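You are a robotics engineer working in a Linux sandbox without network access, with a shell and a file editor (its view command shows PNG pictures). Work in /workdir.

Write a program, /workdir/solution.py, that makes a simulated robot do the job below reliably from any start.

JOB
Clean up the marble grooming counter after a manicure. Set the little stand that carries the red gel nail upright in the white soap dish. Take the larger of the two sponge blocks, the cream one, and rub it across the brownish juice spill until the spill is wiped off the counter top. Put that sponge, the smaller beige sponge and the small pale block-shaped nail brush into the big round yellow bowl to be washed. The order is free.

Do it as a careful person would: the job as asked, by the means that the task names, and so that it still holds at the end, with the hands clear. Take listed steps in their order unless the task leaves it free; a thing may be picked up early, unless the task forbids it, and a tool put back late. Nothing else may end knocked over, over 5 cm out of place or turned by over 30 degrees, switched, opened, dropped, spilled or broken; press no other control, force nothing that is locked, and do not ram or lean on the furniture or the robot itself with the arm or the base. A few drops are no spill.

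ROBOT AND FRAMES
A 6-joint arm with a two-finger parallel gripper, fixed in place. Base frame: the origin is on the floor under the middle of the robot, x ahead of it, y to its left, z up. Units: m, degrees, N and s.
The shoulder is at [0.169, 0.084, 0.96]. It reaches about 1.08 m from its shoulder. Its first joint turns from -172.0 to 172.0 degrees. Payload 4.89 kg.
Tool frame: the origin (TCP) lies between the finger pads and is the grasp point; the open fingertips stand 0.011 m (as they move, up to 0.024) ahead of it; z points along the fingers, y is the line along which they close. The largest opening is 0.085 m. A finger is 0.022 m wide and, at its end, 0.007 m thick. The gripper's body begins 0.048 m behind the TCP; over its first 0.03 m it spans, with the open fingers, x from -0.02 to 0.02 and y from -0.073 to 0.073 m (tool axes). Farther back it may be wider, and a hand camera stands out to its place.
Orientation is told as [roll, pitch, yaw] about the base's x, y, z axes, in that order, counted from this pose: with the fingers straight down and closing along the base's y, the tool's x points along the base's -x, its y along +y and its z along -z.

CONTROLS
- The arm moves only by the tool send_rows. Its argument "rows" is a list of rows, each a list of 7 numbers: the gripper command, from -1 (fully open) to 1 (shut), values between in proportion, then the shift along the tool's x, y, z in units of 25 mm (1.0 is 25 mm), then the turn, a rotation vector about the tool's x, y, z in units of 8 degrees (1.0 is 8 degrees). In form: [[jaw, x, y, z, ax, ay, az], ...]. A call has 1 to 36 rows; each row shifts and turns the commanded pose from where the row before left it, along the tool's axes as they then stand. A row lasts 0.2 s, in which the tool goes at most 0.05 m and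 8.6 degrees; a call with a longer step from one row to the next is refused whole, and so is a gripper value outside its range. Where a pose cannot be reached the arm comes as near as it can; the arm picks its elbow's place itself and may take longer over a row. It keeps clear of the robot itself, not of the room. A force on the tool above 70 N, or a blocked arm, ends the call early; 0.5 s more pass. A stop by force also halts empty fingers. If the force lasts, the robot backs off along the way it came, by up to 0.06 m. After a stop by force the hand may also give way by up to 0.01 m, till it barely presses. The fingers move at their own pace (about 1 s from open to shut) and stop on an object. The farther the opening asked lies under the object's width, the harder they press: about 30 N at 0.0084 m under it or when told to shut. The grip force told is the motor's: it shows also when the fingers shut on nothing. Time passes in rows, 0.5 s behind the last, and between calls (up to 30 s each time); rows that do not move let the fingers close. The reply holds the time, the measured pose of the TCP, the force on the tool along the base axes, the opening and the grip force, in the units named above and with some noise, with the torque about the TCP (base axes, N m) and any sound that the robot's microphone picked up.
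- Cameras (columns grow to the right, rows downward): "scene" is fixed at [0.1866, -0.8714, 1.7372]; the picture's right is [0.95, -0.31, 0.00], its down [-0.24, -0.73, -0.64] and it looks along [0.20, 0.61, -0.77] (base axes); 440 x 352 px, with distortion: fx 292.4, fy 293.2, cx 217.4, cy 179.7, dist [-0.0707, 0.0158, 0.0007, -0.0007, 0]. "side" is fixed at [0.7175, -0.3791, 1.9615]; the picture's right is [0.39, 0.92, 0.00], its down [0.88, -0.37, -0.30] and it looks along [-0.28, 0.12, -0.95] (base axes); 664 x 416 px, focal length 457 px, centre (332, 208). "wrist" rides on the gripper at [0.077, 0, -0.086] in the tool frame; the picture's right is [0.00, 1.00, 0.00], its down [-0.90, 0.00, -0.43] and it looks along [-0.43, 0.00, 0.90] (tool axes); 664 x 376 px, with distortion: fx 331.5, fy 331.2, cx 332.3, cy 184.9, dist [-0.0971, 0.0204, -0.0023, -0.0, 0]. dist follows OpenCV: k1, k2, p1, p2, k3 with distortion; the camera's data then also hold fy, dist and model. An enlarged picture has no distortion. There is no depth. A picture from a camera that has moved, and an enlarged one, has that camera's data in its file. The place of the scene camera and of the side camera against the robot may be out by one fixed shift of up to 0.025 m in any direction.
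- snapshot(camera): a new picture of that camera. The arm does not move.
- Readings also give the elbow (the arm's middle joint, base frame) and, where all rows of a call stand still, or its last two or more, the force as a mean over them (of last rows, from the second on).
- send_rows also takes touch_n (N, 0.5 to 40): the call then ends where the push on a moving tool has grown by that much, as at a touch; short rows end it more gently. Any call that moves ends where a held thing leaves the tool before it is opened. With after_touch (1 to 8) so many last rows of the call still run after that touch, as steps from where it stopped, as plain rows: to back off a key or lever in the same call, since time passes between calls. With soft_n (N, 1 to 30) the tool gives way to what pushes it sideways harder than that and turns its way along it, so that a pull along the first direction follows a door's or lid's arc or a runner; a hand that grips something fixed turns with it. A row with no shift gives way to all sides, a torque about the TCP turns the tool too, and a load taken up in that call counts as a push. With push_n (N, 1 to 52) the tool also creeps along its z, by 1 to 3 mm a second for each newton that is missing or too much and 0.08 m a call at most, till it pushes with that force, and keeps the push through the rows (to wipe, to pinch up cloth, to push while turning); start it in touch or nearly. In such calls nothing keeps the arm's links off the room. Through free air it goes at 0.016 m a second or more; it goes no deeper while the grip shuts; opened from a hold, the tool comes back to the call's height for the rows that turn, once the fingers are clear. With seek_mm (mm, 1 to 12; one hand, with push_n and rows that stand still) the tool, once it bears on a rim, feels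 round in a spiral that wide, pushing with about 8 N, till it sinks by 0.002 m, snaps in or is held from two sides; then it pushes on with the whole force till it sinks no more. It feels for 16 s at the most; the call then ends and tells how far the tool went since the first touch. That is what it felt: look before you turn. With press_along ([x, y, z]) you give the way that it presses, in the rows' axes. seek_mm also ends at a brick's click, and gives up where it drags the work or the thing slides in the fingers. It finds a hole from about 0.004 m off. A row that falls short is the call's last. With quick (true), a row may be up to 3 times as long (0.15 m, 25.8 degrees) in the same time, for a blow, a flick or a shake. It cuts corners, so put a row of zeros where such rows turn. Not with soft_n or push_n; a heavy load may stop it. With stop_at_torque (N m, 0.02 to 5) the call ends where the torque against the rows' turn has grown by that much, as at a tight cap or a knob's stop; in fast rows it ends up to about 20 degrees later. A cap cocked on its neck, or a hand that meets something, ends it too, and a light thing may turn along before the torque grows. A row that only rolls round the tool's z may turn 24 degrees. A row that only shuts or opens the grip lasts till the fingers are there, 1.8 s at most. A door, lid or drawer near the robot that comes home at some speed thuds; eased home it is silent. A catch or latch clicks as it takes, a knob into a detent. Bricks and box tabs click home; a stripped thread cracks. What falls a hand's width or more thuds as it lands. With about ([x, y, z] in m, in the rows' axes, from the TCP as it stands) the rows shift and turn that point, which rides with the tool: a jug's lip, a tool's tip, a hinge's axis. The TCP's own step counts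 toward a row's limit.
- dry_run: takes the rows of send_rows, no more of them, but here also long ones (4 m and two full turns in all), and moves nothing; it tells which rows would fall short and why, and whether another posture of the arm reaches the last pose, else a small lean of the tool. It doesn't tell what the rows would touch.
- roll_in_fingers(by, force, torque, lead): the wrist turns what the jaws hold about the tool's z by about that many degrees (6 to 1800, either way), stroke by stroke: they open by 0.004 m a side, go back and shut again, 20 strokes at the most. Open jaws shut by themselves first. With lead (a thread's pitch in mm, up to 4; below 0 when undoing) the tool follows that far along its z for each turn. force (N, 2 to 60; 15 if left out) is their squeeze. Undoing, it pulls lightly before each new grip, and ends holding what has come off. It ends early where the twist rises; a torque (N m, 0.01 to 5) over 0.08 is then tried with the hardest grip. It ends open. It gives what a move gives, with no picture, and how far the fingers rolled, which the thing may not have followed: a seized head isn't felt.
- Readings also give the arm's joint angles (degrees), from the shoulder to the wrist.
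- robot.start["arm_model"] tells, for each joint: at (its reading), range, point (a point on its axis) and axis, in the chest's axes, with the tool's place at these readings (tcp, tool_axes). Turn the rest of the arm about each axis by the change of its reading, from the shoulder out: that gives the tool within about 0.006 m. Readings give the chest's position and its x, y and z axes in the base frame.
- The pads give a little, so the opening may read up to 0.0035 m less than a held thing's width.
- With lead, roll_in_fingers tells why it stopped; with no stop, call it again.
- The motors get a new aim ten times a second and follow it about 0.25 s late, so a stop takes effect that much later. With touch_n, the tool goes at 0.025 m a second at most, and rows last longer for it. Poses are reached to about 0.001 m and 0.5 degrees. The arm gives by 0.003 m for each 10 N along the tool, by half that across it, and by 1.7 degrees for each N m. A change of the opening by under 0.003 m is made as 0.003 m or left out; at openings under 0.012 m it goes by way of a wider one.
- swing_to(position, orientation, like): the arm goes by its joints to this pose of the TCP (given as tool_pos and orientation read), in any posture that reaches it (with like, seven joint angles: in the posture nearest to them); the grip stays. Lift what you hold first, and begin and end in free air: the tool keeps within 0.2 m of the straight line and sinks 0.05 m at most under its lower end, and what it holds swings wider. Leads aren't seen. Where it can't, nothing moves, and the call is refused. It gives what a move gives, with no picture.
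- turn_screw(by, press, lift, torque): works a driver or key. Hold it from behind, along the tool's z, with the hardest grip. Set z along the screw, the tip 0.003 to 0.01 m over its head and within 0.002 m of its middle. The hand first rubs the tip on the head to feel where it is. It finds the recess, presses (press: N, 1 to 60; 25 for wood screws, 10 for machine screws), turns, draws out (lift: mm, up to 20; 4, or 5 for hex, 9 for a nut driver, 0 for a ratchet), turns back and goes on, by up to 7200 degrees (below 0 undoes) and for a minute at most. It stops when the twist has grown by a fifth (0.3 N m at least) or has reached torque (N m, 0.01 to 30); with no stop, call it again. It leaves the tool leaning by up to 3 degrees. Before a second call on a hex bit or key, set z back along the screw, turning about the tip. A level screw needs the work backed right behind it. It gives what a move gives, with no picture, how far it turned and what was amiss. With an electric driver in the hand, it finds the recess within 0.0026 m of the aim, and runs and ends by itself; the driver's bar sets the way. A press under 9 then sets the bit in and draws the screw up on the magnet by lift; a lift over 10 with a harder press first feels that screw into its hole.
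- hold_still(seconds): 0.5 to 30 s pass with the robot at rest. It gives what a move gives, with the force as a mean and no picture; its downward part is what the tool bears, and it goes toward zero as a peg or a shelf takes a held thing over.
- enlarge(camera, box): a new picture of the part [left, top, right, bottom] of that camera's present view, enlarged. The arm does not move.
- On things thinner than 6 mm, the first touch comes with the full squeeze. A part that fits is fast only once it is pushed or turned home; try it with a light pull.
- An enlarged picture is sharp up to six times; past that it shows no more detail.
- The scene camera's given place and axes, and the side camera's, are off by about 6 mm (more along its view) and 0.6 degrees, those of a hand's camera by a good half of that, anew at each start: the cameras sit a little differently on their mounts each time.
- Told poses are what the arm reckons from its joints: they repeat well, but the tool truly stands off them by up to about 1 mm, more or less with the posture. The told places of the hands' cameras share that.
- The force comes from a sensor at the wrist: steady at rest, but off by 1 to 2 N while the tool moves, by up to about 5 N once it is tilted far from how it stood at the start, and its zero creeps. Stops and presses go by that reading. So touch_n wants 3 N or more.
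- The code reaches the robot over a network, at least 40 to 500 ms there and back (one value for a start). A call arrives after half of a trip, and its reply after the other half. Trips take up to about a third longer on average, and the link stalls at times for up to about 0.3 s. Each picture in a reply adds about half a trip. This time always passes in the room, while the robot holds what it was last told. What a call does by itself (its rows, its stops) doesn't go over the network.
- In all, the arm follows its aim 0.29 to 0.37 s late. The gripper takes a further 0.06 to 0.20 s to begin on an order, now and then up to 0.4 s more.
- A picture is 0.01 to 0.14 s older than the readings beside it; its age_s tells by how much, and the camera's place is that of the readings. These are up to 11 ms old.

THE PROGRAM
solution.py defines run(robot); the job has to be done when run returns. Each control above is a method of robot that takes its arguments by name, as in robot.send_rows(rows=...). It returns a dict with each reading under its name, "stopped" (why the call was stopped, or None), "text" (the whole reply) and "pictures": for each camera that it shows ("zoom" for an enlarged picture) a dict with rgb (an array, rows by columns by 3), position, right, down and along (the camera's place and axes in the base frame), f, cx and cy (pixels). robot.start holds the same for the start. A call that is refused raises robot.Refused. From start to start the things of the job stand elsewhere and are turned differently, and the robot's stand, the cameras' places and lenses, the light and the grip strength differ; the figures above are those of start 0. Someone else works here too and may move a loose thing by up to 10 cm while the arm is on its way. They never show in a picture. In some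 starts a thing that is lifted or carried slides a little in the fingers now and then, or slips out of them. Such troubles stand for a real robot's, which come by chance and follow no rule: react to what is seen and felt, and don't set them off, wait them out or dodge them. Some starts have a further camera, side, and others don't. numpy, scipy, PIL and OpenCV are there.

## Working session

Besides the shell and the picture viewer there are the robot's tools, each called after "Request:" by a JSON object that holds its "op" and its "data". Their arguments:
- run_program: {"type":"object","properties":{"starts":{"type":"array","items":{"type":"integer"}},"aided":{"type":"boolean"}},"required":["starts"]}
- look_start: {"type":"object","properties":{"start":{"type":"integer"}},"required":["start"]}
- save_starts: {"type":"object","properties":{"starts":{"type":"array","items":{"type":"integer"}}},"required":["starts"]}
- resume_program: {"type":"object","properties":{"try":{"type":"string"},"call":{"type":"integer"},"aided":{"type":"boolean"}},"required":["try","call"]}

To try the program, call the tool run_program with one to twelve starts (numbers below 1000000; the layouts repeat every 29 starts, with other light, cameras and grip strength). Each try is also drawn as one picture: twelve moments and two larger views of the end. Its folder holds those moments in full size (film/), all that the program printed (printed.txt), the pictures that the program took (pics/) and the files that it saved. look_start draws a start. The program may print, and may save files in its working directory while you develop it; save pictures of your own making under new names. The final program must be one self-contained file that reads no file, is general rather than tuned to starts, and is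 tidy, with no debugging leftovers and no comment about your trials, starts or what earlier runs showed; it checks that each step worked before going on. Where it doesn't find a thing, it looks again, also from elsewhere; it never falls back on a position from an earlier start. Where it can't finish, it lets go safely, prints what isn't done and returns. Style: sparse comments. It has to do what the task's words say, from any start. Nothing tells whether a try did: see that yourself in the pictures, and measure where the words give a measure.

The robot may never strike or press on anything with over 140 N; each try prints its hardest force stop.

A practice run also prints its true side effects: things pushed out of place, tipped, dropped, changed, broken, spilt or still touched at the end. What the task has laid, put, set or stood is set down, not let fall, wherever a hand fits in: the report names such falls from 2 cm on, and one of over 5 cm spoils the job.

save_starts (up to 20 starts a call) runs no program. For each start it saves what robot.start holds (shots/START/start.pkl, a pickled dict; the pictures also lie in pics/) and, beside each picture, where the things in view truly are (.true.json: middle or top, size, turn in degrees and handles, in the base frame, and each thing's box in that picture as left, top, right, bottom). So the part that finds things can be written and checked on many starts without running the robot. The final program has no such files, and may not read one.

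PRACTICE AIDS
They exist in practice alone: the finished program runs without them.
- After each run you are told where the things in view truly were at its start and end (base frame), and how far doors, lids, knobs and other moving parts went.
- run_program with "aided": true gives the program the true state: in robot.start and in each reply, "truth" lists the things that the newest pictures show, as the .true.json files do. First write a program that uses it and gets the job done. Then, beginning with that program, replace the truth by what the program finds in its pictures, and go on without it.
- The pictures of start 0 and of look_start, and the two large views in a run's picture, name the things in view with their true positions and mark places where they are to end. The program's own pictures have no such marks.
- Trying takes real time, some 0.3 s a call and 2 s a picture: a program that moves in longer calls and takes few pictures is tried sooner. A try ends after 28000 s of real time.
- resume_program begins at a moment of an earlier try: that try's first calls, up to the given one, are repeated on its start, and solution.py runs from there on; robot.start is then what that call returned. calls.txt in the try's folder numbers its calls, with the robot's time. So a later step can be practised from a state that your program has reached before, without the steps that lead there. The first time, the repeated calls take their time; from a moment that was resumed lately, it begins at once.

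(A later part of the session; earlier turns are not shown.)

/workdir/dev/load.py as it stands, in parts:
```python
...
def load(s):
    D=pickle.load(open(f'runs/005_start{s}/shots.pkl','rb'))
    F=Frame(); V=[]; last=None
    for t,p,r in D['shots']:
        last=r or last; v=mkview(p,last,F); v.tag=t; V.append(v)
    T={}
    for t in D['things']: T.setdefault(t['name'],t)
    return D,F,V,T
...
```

Request:
{"op": "run_program", "data": {"starts": [2900,2914,2915,2916,2917,2918,2919,2920,2922,2924,2927,2905]}}

```text
start 2900: the program ran to its end; ended at 474 s after 201 calls; force stops 0; side effects: none; picture: runs/029_start2900/film.png
truly, at the start (base frame, m): gel nail stand middle [0.803, -0.247, 0.856], turned 171.0 degrees; soap dish top [0.234, -0.559, 0.845], turned -45.0 degrees; face sponge middle [0.531, -0.742, 0.855]; spinbowl top [0.75, -0.113, 0.844], turned -45.0 degrees; makeup sponge middle [0.495, -0.353, 0.854]; nail brush middle [0.41, -0.348, 0.846], turned -126.0 degrees; gel nail stand middle [0.559, -0.247, 0.856], turned -123.0 degrees; nail lamp button middle [0.714, -0.403, 0.932], slid to -0.0 (shut 0.0, open 0.003); flosser wand middle [0.541, -0.569, 1.056], turned -135.0 degrees; drip bowl middle [0.75, -0.113, 0.884], turned -45.0 degrees
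truly, at the end (base frame, m): gel nail stand middle [0.234, -0.559, 0.86], turned 165.0 degrees; soap dish top [0.234, -0.559, 0.845], turned -45.0 degrees; face sponge middle [0.763, -0.093, 0.859]; spinbowl top [0.75, -0.113, 0.844], turned -45.0 degrees; makeup sponge middle [0.715, -0.14, 0.858]; nail brush middle [0.755, -0.154, 0.85], turned -127.0 degrees; soap dish middle [0.234, -0.559, 0.863], turned -45.0 degrees; hair dryer switch middle [0.21, -0.761, 0.882], turned to -0.0 degrees (shut 0.0, open 50.0); hair dryer middle [0.254, -0.727, 0.882], turned 175.0 degrees; hairbrush middle [0.044, -0.722, 0.86], turned -130.0 degrees; flosser hose middle [0.519, -0.646, 0.918]; flosser wand middle [0.541, -0.569, 1.056], turned -135.0 degrees; flosser dial middle [0.559, -0.545, 0.89], turned to 0.0 degrees (shut 0.0, open 180.0); hair dryer cord middle [0.245, -0.948, 0.855]; water flosser middle [0.608, -0.594, 0.929], turned -135.0 degrees
truly, parts that move: nail lamp button slides from 0 (shut) to 3 (open) mm: -0 at the start, -0 to -0 on the way, -0 at the end; flosser dial turns from 0 (shut) to 180 (open) degrees: 0 at the start, 0 to 0 on the way, 0 at the end; demister switch turns from 0 (shut) to 50 (open) degrees: -0 at the start, -0 to -0 on the way, -0 at the end; third brown hair serum pump slides from 0 (shut) to 13 (open) mm: -0 at the start, -0 to -0 on the way, -0 at the end; hair dryer switch turns from 0 (shut) to 50 (open) degrees: -0 at the start, -0 to -0 on the way, -0 at the end; roller heater switch turns from 0 (shut) to 50 (open) degrees: -0 at the start, -0 to -0 on the way, -0 at the end; roller heater lid turns from 0 (shut) to 105 (open) degrees: -0 at the start, -0 to -0 on the way, -0 at the end; towel warmer dial turns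 from 0 (shut) to 180 (open) degrees: 0 at the start, 0 to 0 on the way, 0 at the end
All done.

start 2914: the program ran to its end; ended at 450 s after 196 calls; force stops 0; side effects: none; picture: runs/029_start2914/film.png
truly, at the start (base frame, m): gel nail stand middle [0.434, -0.192, 0.856], turned -9.0 degrees; soap dish top [0.198, -0.452, 0.845], turned -45.0 degrees; face sponge middle [0.495, -0.636, 0.855]; spinbowl top [0.714, -0.007, 0.844], turned -45.0 degrees; makeup sponge middle [0.46, -0.247, 0.854]; nail brush middle [0.484, -0.438, 0.846], turned 135.0 degrees; soap dish middle [0.198, -0.452, 0.863], turned -45.0 degrees; hair dryer switch middle [0.175, -0.655, 0.882], turned to -0.0 degrees (shut 0.0, open 50.0); hairbrush middle [0.008, -0.616, 0.86], turned -130.0 degrees; hair dryer middle [0.219, -0.621, 0.882], turned 175.0 degrees
truly, at the end (base frame, m): gel nail stand middle [0.197, -0.453, 0.86], turned -9.0 degrees; soap dish top [0.198, -0.452, 0.845], turned -45.0 degrees; face sponge middle [0.696, -0.027, 0.859]; spinbowl top [0.714, -0.007, 0.844], turned -45.0 degrees; makeup sponge middle [0.727, 0.035, 0.858]; nail brush middle [0.756, -0.02, 0.85], turned 138.0 degrees; soap dish middle [0.198, -0.452, 0.863], turned -45.0 degrees; hair dryer middle [0.219, -0.621, 0.882], turned 175.0 degrees; hair dryer switch middle [0.175, -0.655, 0.882], turned to -0.0 degrees (shut 0.0, open 50.0); flosser wand middle [0.506, -0.463, 1.056], turned -135.0 degrees; flosser hose middle [0.483, -0.54, 0.918]; flosser dial middle [0.524, -0.439, 0.89], turned to 0.0 degrees (shut 0.0, open 180.0); water flosser middle [0.573, -0.488, 0.929], turned -135.0 degrees; hairbrush middle [0.008, -0.616, 0.86], turned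 -130.0 degrees; demister switch middle [0.555, -0.668, 1.125], turned to -0.0 degrees (shut 0.0, open 50.0); water flosser plug middle [0.607, -0.649, 0.97], turned -135.0 degrees
truly, parts that move: hair dryer switch turns from 0 (shut) to 50 (open) degrees: -0 at the start, -0 to -0 on the way, -0 at the end; flosser dial turns from 0 (shut) to 180 (open) degrees: 0 at the start, 0 to 0 on the way, 0 at the end; demister switch turns from 0 (shut) to 50 (open) degrees: -0 at the start, -0 to -0 on the way, -0 at the end; nail lamp button slides from 0 (shut) to 3 (open) mm: -0 at the start, -0 to -0 on the way, -0 at the end; roller heater switch turns from 0 (shut) to 50 (open) degrees: -0 at the start, -0 to -0 on the way, -0 at the end; roller heater lid turns from 0 (shut) to 105 (open) degrees: -0 at the start, -0 to -0 on the way, -0 at the end; wax warmer lid turns from 0 (shut) to 105 (open) degrees: -0 at the start, -0 to -0 on the way, -0 at the end; wax warmer dial turns from 0 (shut) to 180 (open) degrees: 0 at the start, 0 to 0 on the way, 0 at the end
All done.

start 2915: the simulator could not run this start; take another

start 2916: the program ran to its end; ended at 490 s after 216 calls; force stops 0; side effects: none; picture: runs/029_start2916/film.png
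truly, at the start (base frame, m): gel nail stand middle [0.551, -0.143, 0.856], turned 17.0 degrees; soap dish top [0.198, -0.523, 0.845], turned -45.0 degrees; face sponge middle [0.495, -0.707, 0.855]; spinbowl top [0.714, -0.077, 0.844], turned -45.0 degrees; makeup sponge middle [0.46, -0.318, 0.854]; nail brush middle [0.526, -0.457, 0.846], turned -178.0 degrees; soap dish middle [0.198, -0.523, 0.863], turned -45.0 degrees; hair dryer switch middle [0.175, -0.726, 0.882], turned to -0.0 degrees (shut 0.0, open 50.0); flosser wand middle [0.506, -0.534, 1.056], turned -135.0 degrees; hair dryer middle [0.219, -0.691, 0.882], turned 175.0 degrees
truly, at the end (base frame, m): gel nail stand middle [0.197, -0.524, 0.86], turned -33.0 degrees; soap dish top [0.198, -0.523, 0.845], turned -45.0 degrees; face sponge middle [0.685, -0.072, 0.859]; spinbowl top [0.714, -0.077, 0.844], turned -45.0 degrees; makeup sponge middle [0.76, -0.082, 0.858]; nail brush middle [0.724, -0.123, 0.85], turned -167.0 degrees; soap dish middle [0.198, -0.523, 0.863], turned -45.0 degrees; hair dryer middle [0.219, -0.691, 0.882], turned 175.0 degrees; hair dryer switch middle [0.175, -0.726, 0.882], turned to -0.0 degrees (shut 0.0, open 50.0); flosser wand middle [0.506, -0.534, 1.056], turned -135.0 degrees; flosser hose middle [0.483, -0.611, 0.918]; hairbrush middle [0.008, -0.686, 0.86], turned -130.0 degrees; flosser dial middle [0.524, -0.509, 0.89], turned to 0.0 degrees (shut 0.0, open 180.0); water flosser middle [0.573, -0.558, 0.929], turned -135.0 degrees; demister switch middle [0.555, -0.739, 1.125], turned to -0.0 degrees (shut 0.0, open 50.0); hair dryer cord middle [0.21, -0.913, 0.855]
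truly, parts that move: hair dryer switch turns from 0 (shut) to 50 (open) degrees: -0 at the start, -0 to -0 on the way, -0 at the end; flosser dial turns from 0 (shut) to 180 (open) degrees: 0 at the start, 0 to 0 on the way, 0 at the end; demister switch turns from 0 (shut) to 50 (open) degrees: -0 at the start, -0 to -0 on the way, -0 at the end; nail lamp button slides from 0 (shut) to 3 (open) mm: -0 at the start, -0 to -0 on the way, -0 at the end; third brown hair serum pump slides from 0 (shut) to 13 (open) mm: -0 at the start, -0 to -0 on the way, -0 at the end; roller heater switch turns from 0 (shut) to 50 (open) degrees: -0 at the start, -0 to -0 on the way, -0 at the end; roller heater lid turns from 0 (shut) to 105 (open) degrees: -0 at the start, -0 to -0 on the way, -0 at the end; wax warmer dial turns from 0 (shut) to 180 (open) degrees: 0 at the start, 0 to 0 on the way, 0 at the end
brush: the bowl stands elsewhere
brush: the bowl stands elsewhere
All done.

start 2917: the program ran to its end; ended at 462 s after 203 calls; force stops 0; side effects: none; picture: runs/029_start2917/film.png
truly, at the start (base frame, m): gel nail stand middle [0.578, -0.086, 0.856], turned -131.0 degrees; soap dish top [0.234, -0.488, 0.845], turned -45.0 degrees; face sponge middle [0.531, -0.672, 0.855]; spinbowl top [0.75, -0.042, 0.844], turned -45.0 degrees; makeup sponge middle [0.495, -0.283, 0.854]; nail brush middle [0.555, -0.4, 0.846], turned -102.0 degrees
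truly, at the end (base frame, m): gel nail stand middle [0.233, -0.488, 0.86], turned -132.0 degrees; soap dish top [0.234, -0.488, 0.845], turned -45.0 degrees; face sponge middle [0.749, -0.07, 0.859]; spinbowl top [0.75, -0.042, 0.844], turned -45.0 degrees; makeup sponge middle [0.771, -0.001, 0.858]; nail brush middle [0.728, -0.012, 0.85], turned -95.0 degrees; soap dish middle [0.234, -0.488, 0.863], turned -45.0 degrees; hair dryer switch middle [0.21, -0.69, 0.882], turned to -0.0 degrees (shut 0.0, open 50.0); hair dryer middle [0.254, -0.656, 0.882], turned 175.0 degrees; hairbrush middle [0.044, -0.651, 0.86], turned -130.0 degrees; flosser hose middle [0.519, -0.576, 0.918]; flosser wand middle [0.541, -0.498, 1.056], turned -135.0 degrees; flosser dial middle [0.559, -0.474, 0.89], turned to 0.0 degrees (shut 0.0, open 180.0); hair dryer cord middle [0.245, -0.878, 0.855]; water flosser middle [0.608, -0.523, 0.929], turned -135.0 degrees; demister switch middle [0.591, -0.703, 1.125], turned to -0.0 degrees (shut 0.0, open 50.0)
truly, parts that move: demister switch turns from 0 (shut) to 50 (open) degrees: -0 at the start, -0 to -0 on the way, -0 at the end; flosser dial turns from 0 (shut) to 180 (open) degrees: 0 at the start, 0 to 0 on the way, 0 at the end; hair dryer switch turns from 0 (shut) to 50 (open) degrees: -0 at the start, -0 to -0 on the way, -0 at the end; nail lamp button slides from 0 (shut) to 3 (open) mm: -0 at the start, -0 to -0 on the way, -0 at the end; roller heater switch turns from 0 (shut) to 50 (open) degrees: -0 at the start, -0 to -0 on the way, -0 at the end; roller heater lid turns from 0 (shut) to 105 (open) degrees: -0 at the start, -0 to -0 on the way, -0 at the end; towel warmer dial turns from 0 (shut) to 180 (open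) degrees: 0 at the start, 0 to 0 on the way, 0 at the end; wax warmer dial turns from 0 (shut) to 180 (open) degrees: 0 at the start, 0 to 0 on the way, 0 at the end
All done.

start 2918: the simulator could not run this start; take another

start 2919: the program ran to its end; ended at 487 s after 196 calls; force stops 0; side effects: none; picture: runs/029_start2919/film.png
truly, at the start (base frame, m): gel nail stand middle [0.615, -0.048, 0.856], turned 87.0 degrees; soap dish top [0.234, -0.488, 0.845], turned -45.0 degrees; face sponge middle [0.531, -0.672, 0.855]; spinbowl top [0.75, -0.042, 0.844], turned -45.0 degrees; makeup sponge middle [0.495, -0.283, 0.854]; nail brush middle [0.563, -0.341, 0.846], turned 154.0 degrees; flosser wand middle [0.541, -0.498, 1.056], turned -135.0 degrees; flosser dial middle [0.559, -0.474, 0.89], turned to 0.0 degrees (shut 0.0, open 180.0); flosser hose middle [0.519, -0.576, 0.918]; nail lamp button middle [0.714, -0.332, 0.932], slid to -0.0 (shut 0.0, open 0.003); demister switch middle [0.591, -0.703, 1.125], turned to -0.0 degrees (shut 0.0, open 50.0); water flosser middle [0.608, -0.523, 0.929], turned -135.0 degrees
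truly, at the end (base frame, m): gel nail stand middle [0.231, -0.491, 0.86], turned 96.0 degrees; soap dish top [0.234, -0.488, 0.845], turned -45.0 degrees; face sponge middle [0.777, -0.046, 0.859]; spinbowl top [0.75, -0.042, 0.844], turned -45.0 degrees; makeup sponge middle [0.712, -0.063, 0.858]; nail brush middle [0.714, -0.023, 0.85], turned -176.0 degrees; soap dish middle [0.234, -0.488, 0.863], turned -45.0 degrees; hair dryer switch middle [0.21, -0.69, 0.882], turned to -0.0 degrees (shut 0.0, open 50.0); hair dryer middle [0.254, -0.656, 0.882], turned 175.0 degrees; flosser wand middle [0.541, -0.498, 1.056], turned -135.0 degrees; flosser hose middle [0.519, -0.576, 0.918]; hairbrush middle [0.044, -0.651, 0.86], turned -130.0 degrees; flosser dial middle [0.559, -0.474, 0.89], turned to 0.0 degrees (shut 0.0, open 180.0); water flosser middle [0.608, -0.523, 0.929], turned -135.0 degrees; demister switch middle [0.591, -0.703, 1.125], turned to -0.0 degrees (shut 0.0, open 50.0); creams drawer middle [0.235, -0.64, 0.65], slid to 0.0 (shut 0.0, open 0.343)
truly, parts that move: flosser dial turns from 0 (shut) to 180 (open) degrees: 0 at the start, 0 to 0 on the way, 0 at the end; nail lamp button slides from 0 (shut) to 3 (open) mm: -0 at the start, -0 to -0 on the way, -0 at the end; demister switch turns from 0 (shut) to 50 (open) degrees: -0 at the start, -0 to -0 on the way, -0 at the end; hair dryer switch turns from 0 (shut) to 50 (open) degrees: -0 at the start, -0 to -0 on the way, -0 at the end; roller heater switch turns from 0 (shut) to 50 (open) degrees: -0 at the start, -0 to -0 on the way, -0 at the end; roller heater lid turns from 0 (shut) to 105 (open) degrees: -0 at the start, -0 to -0 on the way, -0 at the end; wax warmer dial turns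 from 0 (shut) to 180 (open) degrees: 0 at the start, 0 to 0 on the way, 0 at the end; wax warmer lid turns from 0 (shut) to 105 (open) degrees: -0 at the start, -0 to -0 on the way, -0 at the end
All done.

start 2920: the program ran to its end; ended at 468 s after 197 calls; force stops 0; side effects: none; picture: runs/029_start2920/film.png
truly, at the start (base frame, m): gel nail stand middle [0.518, -0.198, 0.856], turned 174.0 degrees; soap dish top [0.234, -0.559, 0.845], turned -45.0 degrees; face sponge middle [0.531, -0.742, 0.855]; spinbowl top [0.75, -0.113, 0.844], turned -45.0 degrees; makeup sponge middle [0.495, -0.353, 0.854]; nail brush middle [0.46, -0.43, 0.846], turned -74.0 degrees
truly, at the end (base frame, m): gel nail stand middle [0.233, -0.559, 0.86], turned 165.0 degrees; soap dish top [0.234, -0.559, 0.845], turned -45.0 degrees; face sponge middle [0.77, -0.101, 0.859]; spinbowl top [0.75, -0.113, 0.844], turned -45.0 degrees; makeup sponge middle [0.724, -0.152, 0.858]; nail brush middle [0.713, -0.096, 0.85], turned -68.0 degrees; soap dish middle [0.234, -0.559, 0.863], turned -45.0 degrees; hair dryer middle [0.254, -0.727, 0.882], turned 175.0 degrees; hair dryer switch middle [0.21, -0.761, 0.882], turned to -0.0 degrees (shut 0.0, open 50.0); flosser wand middle [0.541, -0.569, 1.056], turned -135.0 degrees; flosser hose middle [0.519, -0.646, 0.918]; flosser dial middle [0.559, -0.545, 0.89], turned to 0.0 degrees (shut 0.0, open 180.0); water flosser middle [0.608, -0.594, 0.929], turned -135.0 degrees; hairbrush middle [0.044, -0.722, 0.86], turned -130.0 degrees; demister switch middle [0.591, -0.774, 1.125], turned to -0.0 degrees (shut 0.0, open 50.0); water flosser plug middle [0.642, -0.755, 0.97], turned -135.0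 degrees
truly, parts that move: flosser dial turns from 0 (shut) to 180 (open) degrees: 0 at the start, 0 to 0 on the way, 0 at the end; demister switch turns from 0 (shut) to 50 (open) degrees: -0 at the start, -0 to -0 on the way, -0 at the end; nail lamp button slides from 0 (shut) to 3 (open) mm: -0 at the start, -0 to -0 on the way, -0 at the end; hair dryer switch turns from 0 (shut) to 50 (open) degrees: -0 at the start, -0 to -0 on the way, -0 at the end; roller heater switch turns from 0 (shut) to 50 (open) degrees: -0 at the start, -0 to -0 on the way, -0 at the end; roller heater lid turns from 0 (shut) to 105 (open) degrees: -0 at the start, -0 to -0 on the way, -0 at the end; towel warmer dial turns from 0 (shut) to 180 (open) degrees: 0 at the start, 0 to 0 on the way, 0 at the end; towel warmer door turns from 0 (shut) to 105 (open) degrees: 0 at the start, 0 to 0 on the way, 0 at the end
All done.

start 2922: the program ran to its end; ended at 511 s after 211 calls; force stops 0; side effects: none; picture: runs/029_start2922/film.png
truly, at the start (base frame, m): gel nail stand middle [0.851, -0.16, 0.856], turned -115.0 degrees; soap dish top [0.269, -0.523, 0.845], turned -45.0 degrees; face sponge middle [0.566, -0.707, 0.855]; spinbowl top [0.782, -0.073, 0.844], turned -44.0 degrees; makeup sponge middle [0.53, -0.318, 0.854]; nail brush middle [0.448, -0.303, 0.846], turned -115.0 degrees; soap dish middle [0.269, -0.523, 0.863], turned -45.0 degrees; hair dryer switch middle [0.245, -0.726, 0.882], turned to -0.0 degrees (shut 0.0, open 50.0); hairbrush middle [0.079, -0.686, 0.86], turned -130.0 degrees
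truly, at the end (base frame, m): gel nail stand middle [0.273, -0.526, 0.86], turned -144.0 degrees; soap dish top [0.269, -0.523, 0.845], turned -45.0 degrees; face sponge middle [0.8, -0.085, 0.859]; spinbowl top [0.782, -0.073, 0.844], turned -44.0 degrees; makeup sponge middle [0.735, -0.071, 0.858]; nail brush middle [0.778, -0.032, 0.85], turned -132.0 degrees; soap dish middle [0.269, -0.523, 0.863], turned -45.0 degrees; hair dryer middle [0.29, -0.691, 0.882], turned 175.0 degrees; flosser wand middle [0.577, -0.534, 1.056], turned -135.0 degrees; flosser hose middle [0.554, -0.611, 0.918]; flosser dial middle [0.595, -0.509, 0.89], turned to 0.0 degrees (shut 0.0, open 180.0); water flosser middle [0.644, -0.558, 0.929], turned -135.0 degrees; hairbrush middle [0.079, -0.686, 0.86], turned -130.0 degrees; demister switch middle [0.626, -0.739, 1.125], turned to -0.0 degrees (shut 0.0, open 50.0); water flosser plug middle [0.678, -0.72, 0.97], turned -135.0 degrees; water flosser cord middle [0.67, -0.683, 0.869]
truly, parts that move: hair dryer switch turns from 0 (shut) to 50 (open) degrees: -0 at the start, -0 to -0 on the way, -0 at the end; flosser dial turns from 0 (shut) to 180 (open) degrees: 0 at the start, 0 to 0 on the way, 0 at the end; demister switch turns from 0 (shut) to 50 (open) degrees: -0 at the start, -0 to -0 on the way, -0 at the end; nail lamp button slides from 0 (shut) to 3 (open) mm: -0 at the start, -0 to -0 on the way, -0 at the end; third brown hair serum pump slides from 0 (shut) to 13 (open) mm: -0 at the start, -0 to -0 on the way, -0 at the end; roller heater switch turns from 0 (shut) to 50 (open) degrees: -0 at the start, -0 to -0 on the way, -0 at the end; roller heater lid turns from 0 (shut) to 105 (open) degrees: -0 at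 the start, -0 to -0 on the way, -0 at the end; towel warmer dial turns from 0 (shut) to 180 (open) degrees: 0 at the start, 0 to 0 on the way, 0 at the end
All done.

start 2924: the program ran to its end; ended at 410 s after 196 calls; force stops 0; side effects: none; picture: runs/029_start2924/film.png
truly, at the start (base frame, m): gel nail stand middle [0.811, -0.173, 0.856], turned 24.0 degrees; soap dish top [0.198, -0.523, 0.845], turned -45.0 degrees; face sponge middle [0.495, -0.707, 0.855]; spinbowl top [0.714, -0.077, 0.844], turned -45.0 degrees; makeup sponge middle [0.46, -0.318, 0.854]; nail brush middle [0.47, -0.411, 0.846], turned 28.0 degrees; soap dish middle [0.198, -0.523, 0.863], turned -45.0 degrees; flosser wand middle [0.506, -0.534, 1.056], turned -135.0 degrees
truly, at the end (base frame, m): gel nail stand middle [0.197, -0.526, 0.86], turned -27.0 degrees; soap dish top [0.198, -0.523, 0.845], turned -45.0 degrees; face sponge middle [0.736, -0.07, 0.859]; spinbowl top [0.714, -0.078, 0.844], turned -45.0 degrees; makeup sponge middle [0.694, -0.119, 0.858]; nail brush middle [0.675, -0.079, 0.85], turned 35.0 degrees; soap dish middle [0.198, -0.523, 0.863], turned -45.0 degrees; hair dryer switch middle [0.175, -0.726, 0.882], turned to -0.0 degrees (shut 0.0, open 50.0); hair dryer middle [0.219, -0.691, 0.882], turned 175.0 degrees; hairbrush middle [0.008, -0.686, 0.86], turned -130.0 degrees; flosser hose middle [0.483, -0.611, 0.918]; flosser wand middle [0.506, -0.534, 1.056], turned -135.0 degrees; flosser dial middle [0.524, -0.509, 0.89], turned to 0.0 degrees (shut 0.0, open 180.0); hair dryer cord middle [0.21, -0.913, 0.855]; demister switch middle [0.555, -0.739, 1.125], turned to -0.0 degrees (shut 0.0, open 50.0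); water flosser middle [0.573, -0.558, 0.929], turned -135.0 degrees
truly, parts that move: flosser dial turns from 0 (shut) to 180 (open) degrees: 0 at the start, 0 to 0 on the way, 0 at the end; nail lamp button slides from 0 (shut) to 3 (open) mm: -0 at the start, -0 to -0 on the way, -0 at the end; demister switch turns from 0 (shut) to 50 (open) degrees: -0 at the start, -0 to -0 on the way, -0 at the end; hair dryer switch turns from 0 (shut) to 50 (open) degrees: -0 at the start, -0 to -0 on the way, -0 at the end; roller heater switch turns from 0 (shut) to 50 (open) degrees: -0 at the start, -0 to -0 on the way, -0 at the end; roller heater lid turns from 0 (shut) to 105 (open) degrees: -0 at the start, -0 to -0 on the way, -0 at the end; towel warmer dial turns from 0 (shut) to 180 (open) degrees: 0 at the start, 0 to 0 on the way, 0 at the end; towel warmer door turns from 0 (shut) to 105 (open) degrees: 0 at the start, 0 to 0 on the way, 0 at the end
All done.

start 2927: the program ran to its end; ended at 501 s after 197 calls; force stops 0; side effects: none; picture: runs/029_start2927/film.png
truly, at the start (base frame, m): gel nail stand middle [0.766, -0.136, 0.856], turned -85.0 degrees; soap dish top [0.304, -0.488, 0.845], turned -45.0 degrees; face sponge middle [0.601, -0.672, 0.855]; spinbowl top [0.82, -0.042, 0.844], turned -45.0 degrees; makeup sponge middle [0.566, -0.283, 0.854]; nail brush middle [0.662, -0.048, 0.846], turned 100.0 degrees; flosser wand middle [0.612, -0.498, 1.056], turned -135.0 degrees
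truly, at the end (base frame, m): gel nail stand middle [0.305, -0.489, 0.86], turned -79.0 degrees; soap dish top [0.304, -0.488, 0.845], turned -45.0 degrees; face sponge middle [0.81, -0.023, 0.859]; spinbowl top [0.821, -0.043, 0.844], turned -45.0 degrees; makeup sponge middle [0.823, -0.09, 0.858]; nail brush middle [0.864, -0.035, 0.85], turned 104.0 degrees; soap dish middle [0.304, -0.488, 0.863], turned -45.0 degrees; hair dryer middle [0.325, -0.656, 0.882], turned 175.0 degrees; flosser wand middle [0.612, -0.498, 1.056], turned -135.0 degrees; hair dryer switch middle [0.281, -0.69, 0.882], turned to -0.0 degrees (shut 0.0, open 50.0); flosser hose middle [0.589, -0.576, 0.918]; flosser dial middle [0.63, -0.474, 0.89], turned to 0.0 degrees (shut 0.0, open 180.0); water flosser middle [0.679, -0.523, 0.929], turned -135.0 degrees; hairbrush middle [0.114, -0.651, 0.86], turned -130.0 degrees; demister switch middle [0.661, -0.703, 1.125], turned to -0.0 degrees (shut 0.0, open 50.0); water flosser plug middle [0.713, -0.684, 0.97], turned -135.0 degrees
truly, parts that move: demister switch turns from 0 (shut) to 50 (open) degrees: -0 at the start, -0 to -0 on the way, -0 at the end; hair dryer switch turns from 0 (shut) to 50 (open) degrees: -0 at the start, -0 to -0 on the way, -0 at the end; flosser dial turns from 0 (shut) to 180 (open) degrees: 0 at the start, 0 to 0 on the way, 0 at the end; nail lamp button slides from 0 (shut) to 3 (open) mm: -0 at the start, -0 to -0 on the way, -0 at the end; roller heater switch turns from 0 (shut) to 50 (open) degrees: -0 at the start, -0 to -0 on the way, -0 at the end; roller heater lid turns from 0 (shut) to 105 (open) degrees: -0 at the start, -0 to -0 on the way, -0 at the end; towel warmer dial turns from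 0 (shut) to 180 (open) degrees: 0 at the start, 0 to 0 on the way, 0 at the end; wax warmer dial turns from 0 (shut) to 180 (open) degrees: 0 at the start, 0 to 0 on the way, 0 at the end
All done.

start 2905: the simulator could not run this start; take another
```

```bash
cd /workdir; python - <<'E'
import glob,cv2,numpy as np
fs=sorted(glob.glob('runs/029_start2916/pics/*_wrist.png')); print(len(fs),[f[-13:-10] for f in fs[15:28]])
ims=[cv2.putText(cv2.resize(cv2.imread(f),(332,188)),f[-13:-10],(4,16),0,.55,(0,0,255),2) for f in fs[17:26]]
cv2.imwrite('dev/m1.png',np.vstack([np.hstack(ims[i:i+3]) for i in (0,3,6)]))
E
```

```text
53 ['054', '058', '064', '076', '079', '083', '087', '091', '094', '099', '107', '111', '114']
```

View /workdir/dev/m1.png

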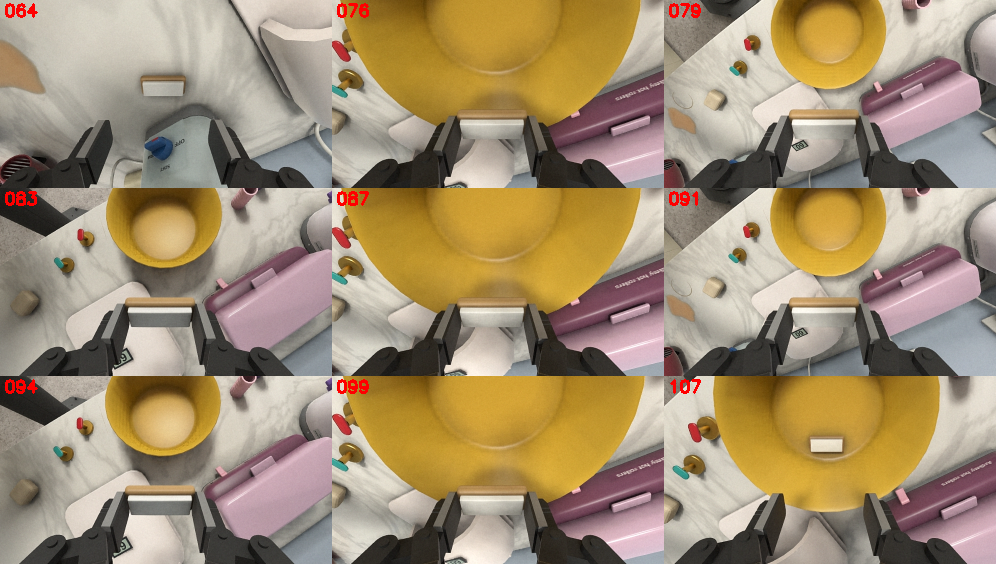

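Request:
{"op": "run_program", "data": {"starts": [2944,2947,2934]}}

```text
start 2944: the program ran to its end; ended at 384 s after 196 calls; force stops 0; side effects: none; picture: runs/030_start2944/film.png
truly, at the start (base frame, m): gel nail stand middle [0.515, -0.214, 0.856], turned 84.0 degrees; soap dish top [0.233, -0.488, 0.845], turned -45.0 degrees; face sponge middle [0.53, -0.672, 0.855]; spinbowl top [0.75, -0.042, 0.844], turned -45.0 degrees; makeup sponge middle [0.495, -0.283, 0.854]; nail brush middle [0.556, -0.418, 0.846], turned 80.0 degrees
truly, at the end (base frame, m): gel nail stand middle [0.233, -0.488, 0.86], turned 93.0 degrees; soap dish top [0.233, -0.488, 0.845], turned -45.0 degrees; face sponge middle [0.755, -0.013, 0.859]; spinbowl top [0.75, -0.043, 0.844], turned -45.0 degrees; makeup sponge middle [0.76, -0.084, 0.858]; nail brush middle [0.721, -0.069, 0.85], turned 74.0 degrees; soap dish middle [0.233, -0.488, 0.863], turned -45.0 degrees; hair dryer middle [0.254, -0.656, 0.882], turned 175.0 degrees; hair dryer switch middle [0.21, -0.69, 0.882], turned to -0.0 degrees (shut 0.0, open 50.0); flosser wand middle [0.541, -0.499, 1.056], turned -135.0 degrees; flosser hose middle [0.518, -0.576, 0.918]; flosser dial middle [0.559, -0.474, 0.89], turned to 0.0 degrees (shut 0.0, open 180.0); water flosser middle [0.608, -0.523, 0.929], turned -135.0 degrees; hairbrush middle [0.043, -0.651, 0.86], turned -130.0 degrees; demister switch middle [0.59, -0.704, 1.125], turned to -0.0 degrees (shut 0.0, open 50.0); water flosser plug middle [0.642, -0.685, 0.97], turned -135.0 degrees
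truly, parts that move: flosser dial turns from 0 (shut) to 180 (open) degrees: 0 at the start, 0 to 0 on the way, 0 at the end; demister switch turns from 0 (shut) to 50 (open) degrees: -0 at the start, -0 to -0 on the way, -0 at the end; hair dryer switch turns from 0 (shut) to 50 (open) degrees: -0 at the start, -0 to -0 on the way, -0 at the end; nail lamp button slides from 0 (shut) to 3 (open) mm: -0 at the start, -0 to -0 on the way, -0 at the end; roller heater switch turns from 0 (shut) to 50 (open) degrees: -0 at the start, -0 to -0 on the way, -0 at the end; roller heater lid turns from 0 (shut) to 105 (open) degrees: -0 at the start, -0 to -0 on the way, -0 at the end; towel warmer dial turns from 0 (shut) to 180 (open) degrees: 0 at the start, 0 to 0 on the way, 0 at the end; wax warmer lid turns from 0 (shut) to 105 (open) degrees: -0 at the start, -0 to -0 on the way, -0 at the end
All done.

start 2947: the program ran to its end; ended at 374 s after 200 calls; force stops 0; side effects: none; picture: runs/030_start2947/film.png
truly, at the start (base frame, m): gel nail stand middle [0.538, -0.114, 0.856], turned -3.0 degrees; soap dish top [0.127, -0.452, 0.845], turned -45.0 degrees; face sponge middle [0.425, -0.636, 0.855]; spinbowl top [0.643, -0.007, 0.844], turned -45.0 degrees; makeup sponge middle [0.389, -0.247, 0.854]; nail brush middle [0.422, -0.362, 0.846], turned -73.0 degrees; flosser wand middle [0.435, -0.463, 1.056], turned -135.0 degrees
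truly, at the end (base frame, m): gel nail stand middle [0.127, -0.454, 0.86], turned -27.0 degrees; soap dish top [0.127, -0.452, 0.845], turned -45.0 degrees; face sponge middle [0.618, -0.024, 0.859]; spinbowl top [0.643, -0.007, 0.844], turned -45.0 degrees; makeup sponge middle [0.657, 0.031, 0.858]; nail brush middle [0.676, -0.026, 0.85], turned -65.0 degrees; soap dish middle [0.127, -0.452, 0.863], turned -45.0 degrees; hair dryer middle [0.148, -0.621, 0.882], turned 175.0 degrees; hair dryer switch middle [0.104, -0.655, 0.882], turned to -0.0 degrees (shut 0.0, open 50.0); flosser wand middle [0.435, -0.463, 1.056], turned -135.0 degrees; flosser hose middle [0.413, -0.54, 0.918]; flosser dial middle [0.453, -0.439, 0.89], turned to 0.0 degrees (shut 0.0, open 180.0); water flosser middle [0.502, -0.488, 0.929], turned -135.0 degrees; hairbrush middle [-0.062, -0.616, 0.86], turned -130.0 degrees; demister switch middle [0.485, -0.668, 1.125], turned to -0.0 degrees (shut 0.0, open 50.0); water flosser plug middle [0.536, -0.649, 0.97], turned -135.0 degrees
truly, parts that move: demister switch turns from 0 (shut) to 50 (open) degrees: -0 at the start, -0 to -0 on the way, -0 at the end; third brown hair serum pump slides from 0 (shut) to 13 (open) mm: -0 at the start, -0 to -0 on the way, -0 at the end; flosser dial turns from 0 (shut) to 180 (open) degrees: 0 at the start, 0 to 0 on the way, 0 at the end; hair dryer switch turns from 0 (shut) to 50 (open) degrees: -0 at the start, -0 to -0 on the way, -0 at the end; nail lamp button slides from 0 (shut) to 3 (open) mm: -0 at the start, -0 to -0 on the way, -0 at the end; roller heater switch turns from 0 (shut) to 50 (open) degrees: -0 at the start, -0 to -0 on the way, -0 at the end; roller heater lid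 turns from 0 (shut) to 105 (open) degrees: -0 at the start, -0 to -0 on the way, -0 at the end; towel warmer dial turns from 0 (shut) to 180 (open) degrees: 0 at the start, 0 to 0 on the way, 0 at the end
All done.

start 2934: the program ran to its end; ended at 482 s after 234 calls; force stops 0; side effects: none; picture: runs/030_start2934/film.png
truly, at the start (base frame, m): gel nail stand middle [0.877, -0.048, 0.856], turned 105.0 degrees; soap dish top [0.269, -0.452, 0.845], turned -45.0 degrees; face sponge middle [0.566, -0.636, 0.855]; spinbowl top [0.785, -0.007, 0.844], turned -45.0 degrees; makeup sponge middle [0.53, -0.247, 0.854]; nail brush middle [0.552, -0.339, 0.846], turned -66.0 degrees; gel nail stand middle [0.594, -0.141, 0.856], turned -123.0 degrees; flosser wand middle [0.577, -0.463, 1.056], turned -135.0 degrees; nail lamp button middle [0.75, -0.297, 0.932], slid to -0.0 (shut 0.0, open 0.003)
truly, at the end (base frame, m): gel nail stand middle [0.268, -0.452, 0.86], turned 75.0 degrees; soap dish top [0.269, -0.452, 0.845], turned -45.0 degrees; face sponge middle [0.782, -0.018, 0.859]; spinbowl top [0.762, 0.004, 0.844], turned -46.0 degrees; makeup sponge middle [0.72, 0.017, 0.858]; nail brush middle [0.752, 0.043, 0.85], turned -49.0 degrees; soap dish middle [0.269, -0.452, 0.863], turned -45.0 degrees; hair dryer middle [0.289, -0.621, 0.882], turned 175.0 degrees; hair dryer switch middle [0.245, -0.655, 0.882], turned to -0.0 degrees (shut 0.0, open 50.0); flosser wand middle [0.577, -0.463, 1.056], turned -135.0 degrees; flosser hose middle [0.554, -0.54, 0.918]; hairbrush middle [0.079, -0.616, 0.86], turned -130.0 degrees; flosser dial middle [0.595, -0.439, 0.89], turned to 0.0 degrees (shut 0.0, open 180.0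); water flosser middle [0.644, -0.488, 0.929], turned -135.0 degrees; demister switch middle [0.626, -0.668, 1.125], turned to -0.0 degrees (shut 0.0, open 50.0)
truly, parts that move: nail lamp button slides from 0 (shut) to 3 (open) mm: -0 at the start, -0 to -0 on the way, -0 at the end; demister switch turns from 0 (shut) to 50 (open) degrees: -0 at the start, -0 to -0 on the way, -0 at the end; flosser dial turns from 0 (shut) to 180 (open) degrees: 0 at the start, 0 to 0 on the way, 0 at the end; hair dryer switch turns from 0 (shut) to 50 (open) degrees: -0 at the start, -0 to -0 on the way, -0 at the end; third brown hair serum pump slides from 0 (shut) to 13 (open) mm: -0 at the start, -0 to -0 on the way, -0 at the end; roller heater switch turns from 0 (shut) to 50 (open) degrees: -0 at the start, -0 to -0 on the way, -0 at the end; towel warmer dial turns from 0 (shut) to 180 (open) degrees: 0 at the start, 0 to 0 on the way, 0 at the end; roller heater lid turns from 0 (shut) to 105 (open) degrees: -0 at the start, -0 to -0 on the way, -0 at the end
All done.
```

```bash
cd /workdir; cat > dev/spillcheck.py <<'E'
import glob,json,cv2,numpy as np
D={2900:(.234,-.559),2914:(.198,-.452),2916:(.198,-.523),2917:(.234,-.488),2919:(.234,-.488),2920:(.234,-.559),2922:(.269,-.523),2924:(.198,-.523),2927:(.304,-.488),2944:(.233,-.488),2947:(.127,-.452),2934:(.269,-.452)}
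R=np.array([[1,-1],[1,1]])/2**.5; tiles=[]
g=np.linspace(-.07,.07,180)
for s,d in D.items():
    c=np.array(d)+R@(.161,-.038); P=np.dstack([c+np.dstack(np.meshgrid(g,-g))@R.T,np.full((180,180),.84)]); got=[]
    for f in sorted(glob.glob(f'runs/0[23][90]_start{s}/pics/*_wrist.png')):
        j=json.load(open(f[:-4]+'.json')); A=np.array([j[k] for k in('right','down','along')]); q=(P-j['position'])@A.T
        if q[...,2].min()<.1 or q[90,90,2]>.42 or A[2,2]>-.75: continue
        K=np.array([[j['f'],0,j['cx']],[0,j.get('fy',j['f']),j['cy']],[0,0,1]])
        uv=cv2.projectPoints(q.reshape(-1,3),np.zeros(3),np.zeros(3),K,np.array(j['dist'],float))[0].reshape(180,180,2).astype('f4')
        im=cv2.remap(cv2.imread(f),uv,None,cv2.INTER_LINEAR); core=im[35:145,35:145]
        if (core.max(-1)<60).mean()<.01: got.append((int(f[-13:-10]),im))
    brown=lambda im:(np.log((im[...,2]+8.)/(im[...,0]+8.)))
    area=lambda im:((brown(im)-np.median(brown(im)))[35:145,35:145]>.15).sum()*(14/180)**2
    a=max([x for x in got if x[0]<60],key=lambda x:area(x[1])); b=min([x for x in got if x[0]>=got[-1][0]-45 and x[0]>150],key=lambda x:area(x[1]))
    print(s,'pic',a[0],'%.1f cm2'%area(a[1]),'-> pic',b[0],'%.2f cm2'%area(b[1]))
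    t=np.hstack([a[1],b[1],np.zeros((180,8,3),'u1')]); cv2.putText(t,str(s),(3,15),0,.5,(0,0,255),2); tiles.append(t)
cv2.imwrite('dev/m1.png',np.vstack([np.hstack(tiles[i:i+3]) for i in range(0,12,3)]))
E
python dev/spillcheck.py; cmp solution.py dev/final_v7.py && echo "solution.py is the tested final build"
```

```text
2900 pic 39 51.4 cm2 -> pic 227 0.00 cm2
2914 pic 39 50.3 cm2 -> pic 196 0.00 cm2
2916 pic 46 51.6 cm2 -> pic 240 0.01 cm2
2917 pic 43 51.3 cm2 -> pic 236 0.00 cm2
2919 pic 39 51.0 cm2 -> pic 198 0.00 cm2
2920 pic 18 49.2 cm2 -> pic 197 0.01 cm2
2922 pic 50 50.9 cm2 -> pic 213 0.00 cm2
2924 pic 38 50.6 cm2 -> pic 217 0.00 cm2
2927 pic 50 51.1 cm2 -> pic 198 0.00 cm2
2944 pic 53 49.2 cm2 -> pic 219 0.00 cm2
2947 pic 38 49.4 cm2 -> pic 219 0.00 cm2
2934 pic 39 49.7 cm2 -> pic 235 0.00 cm2
solution.py is the tested final build
```

View /workdir/dev/m1.png

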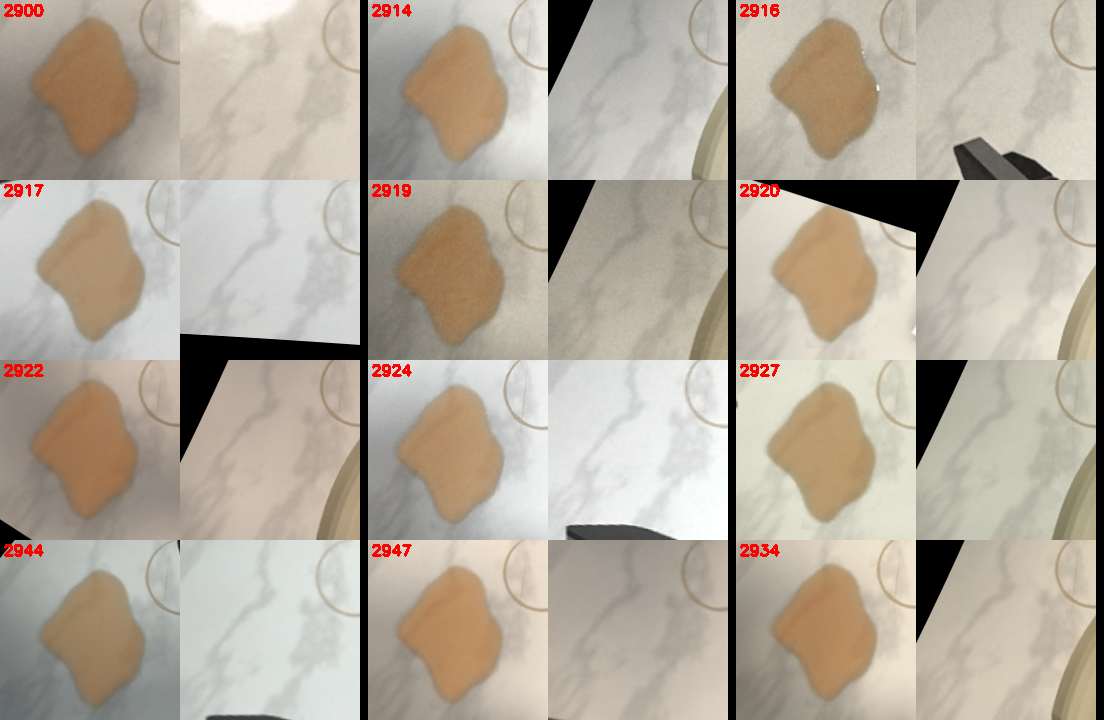

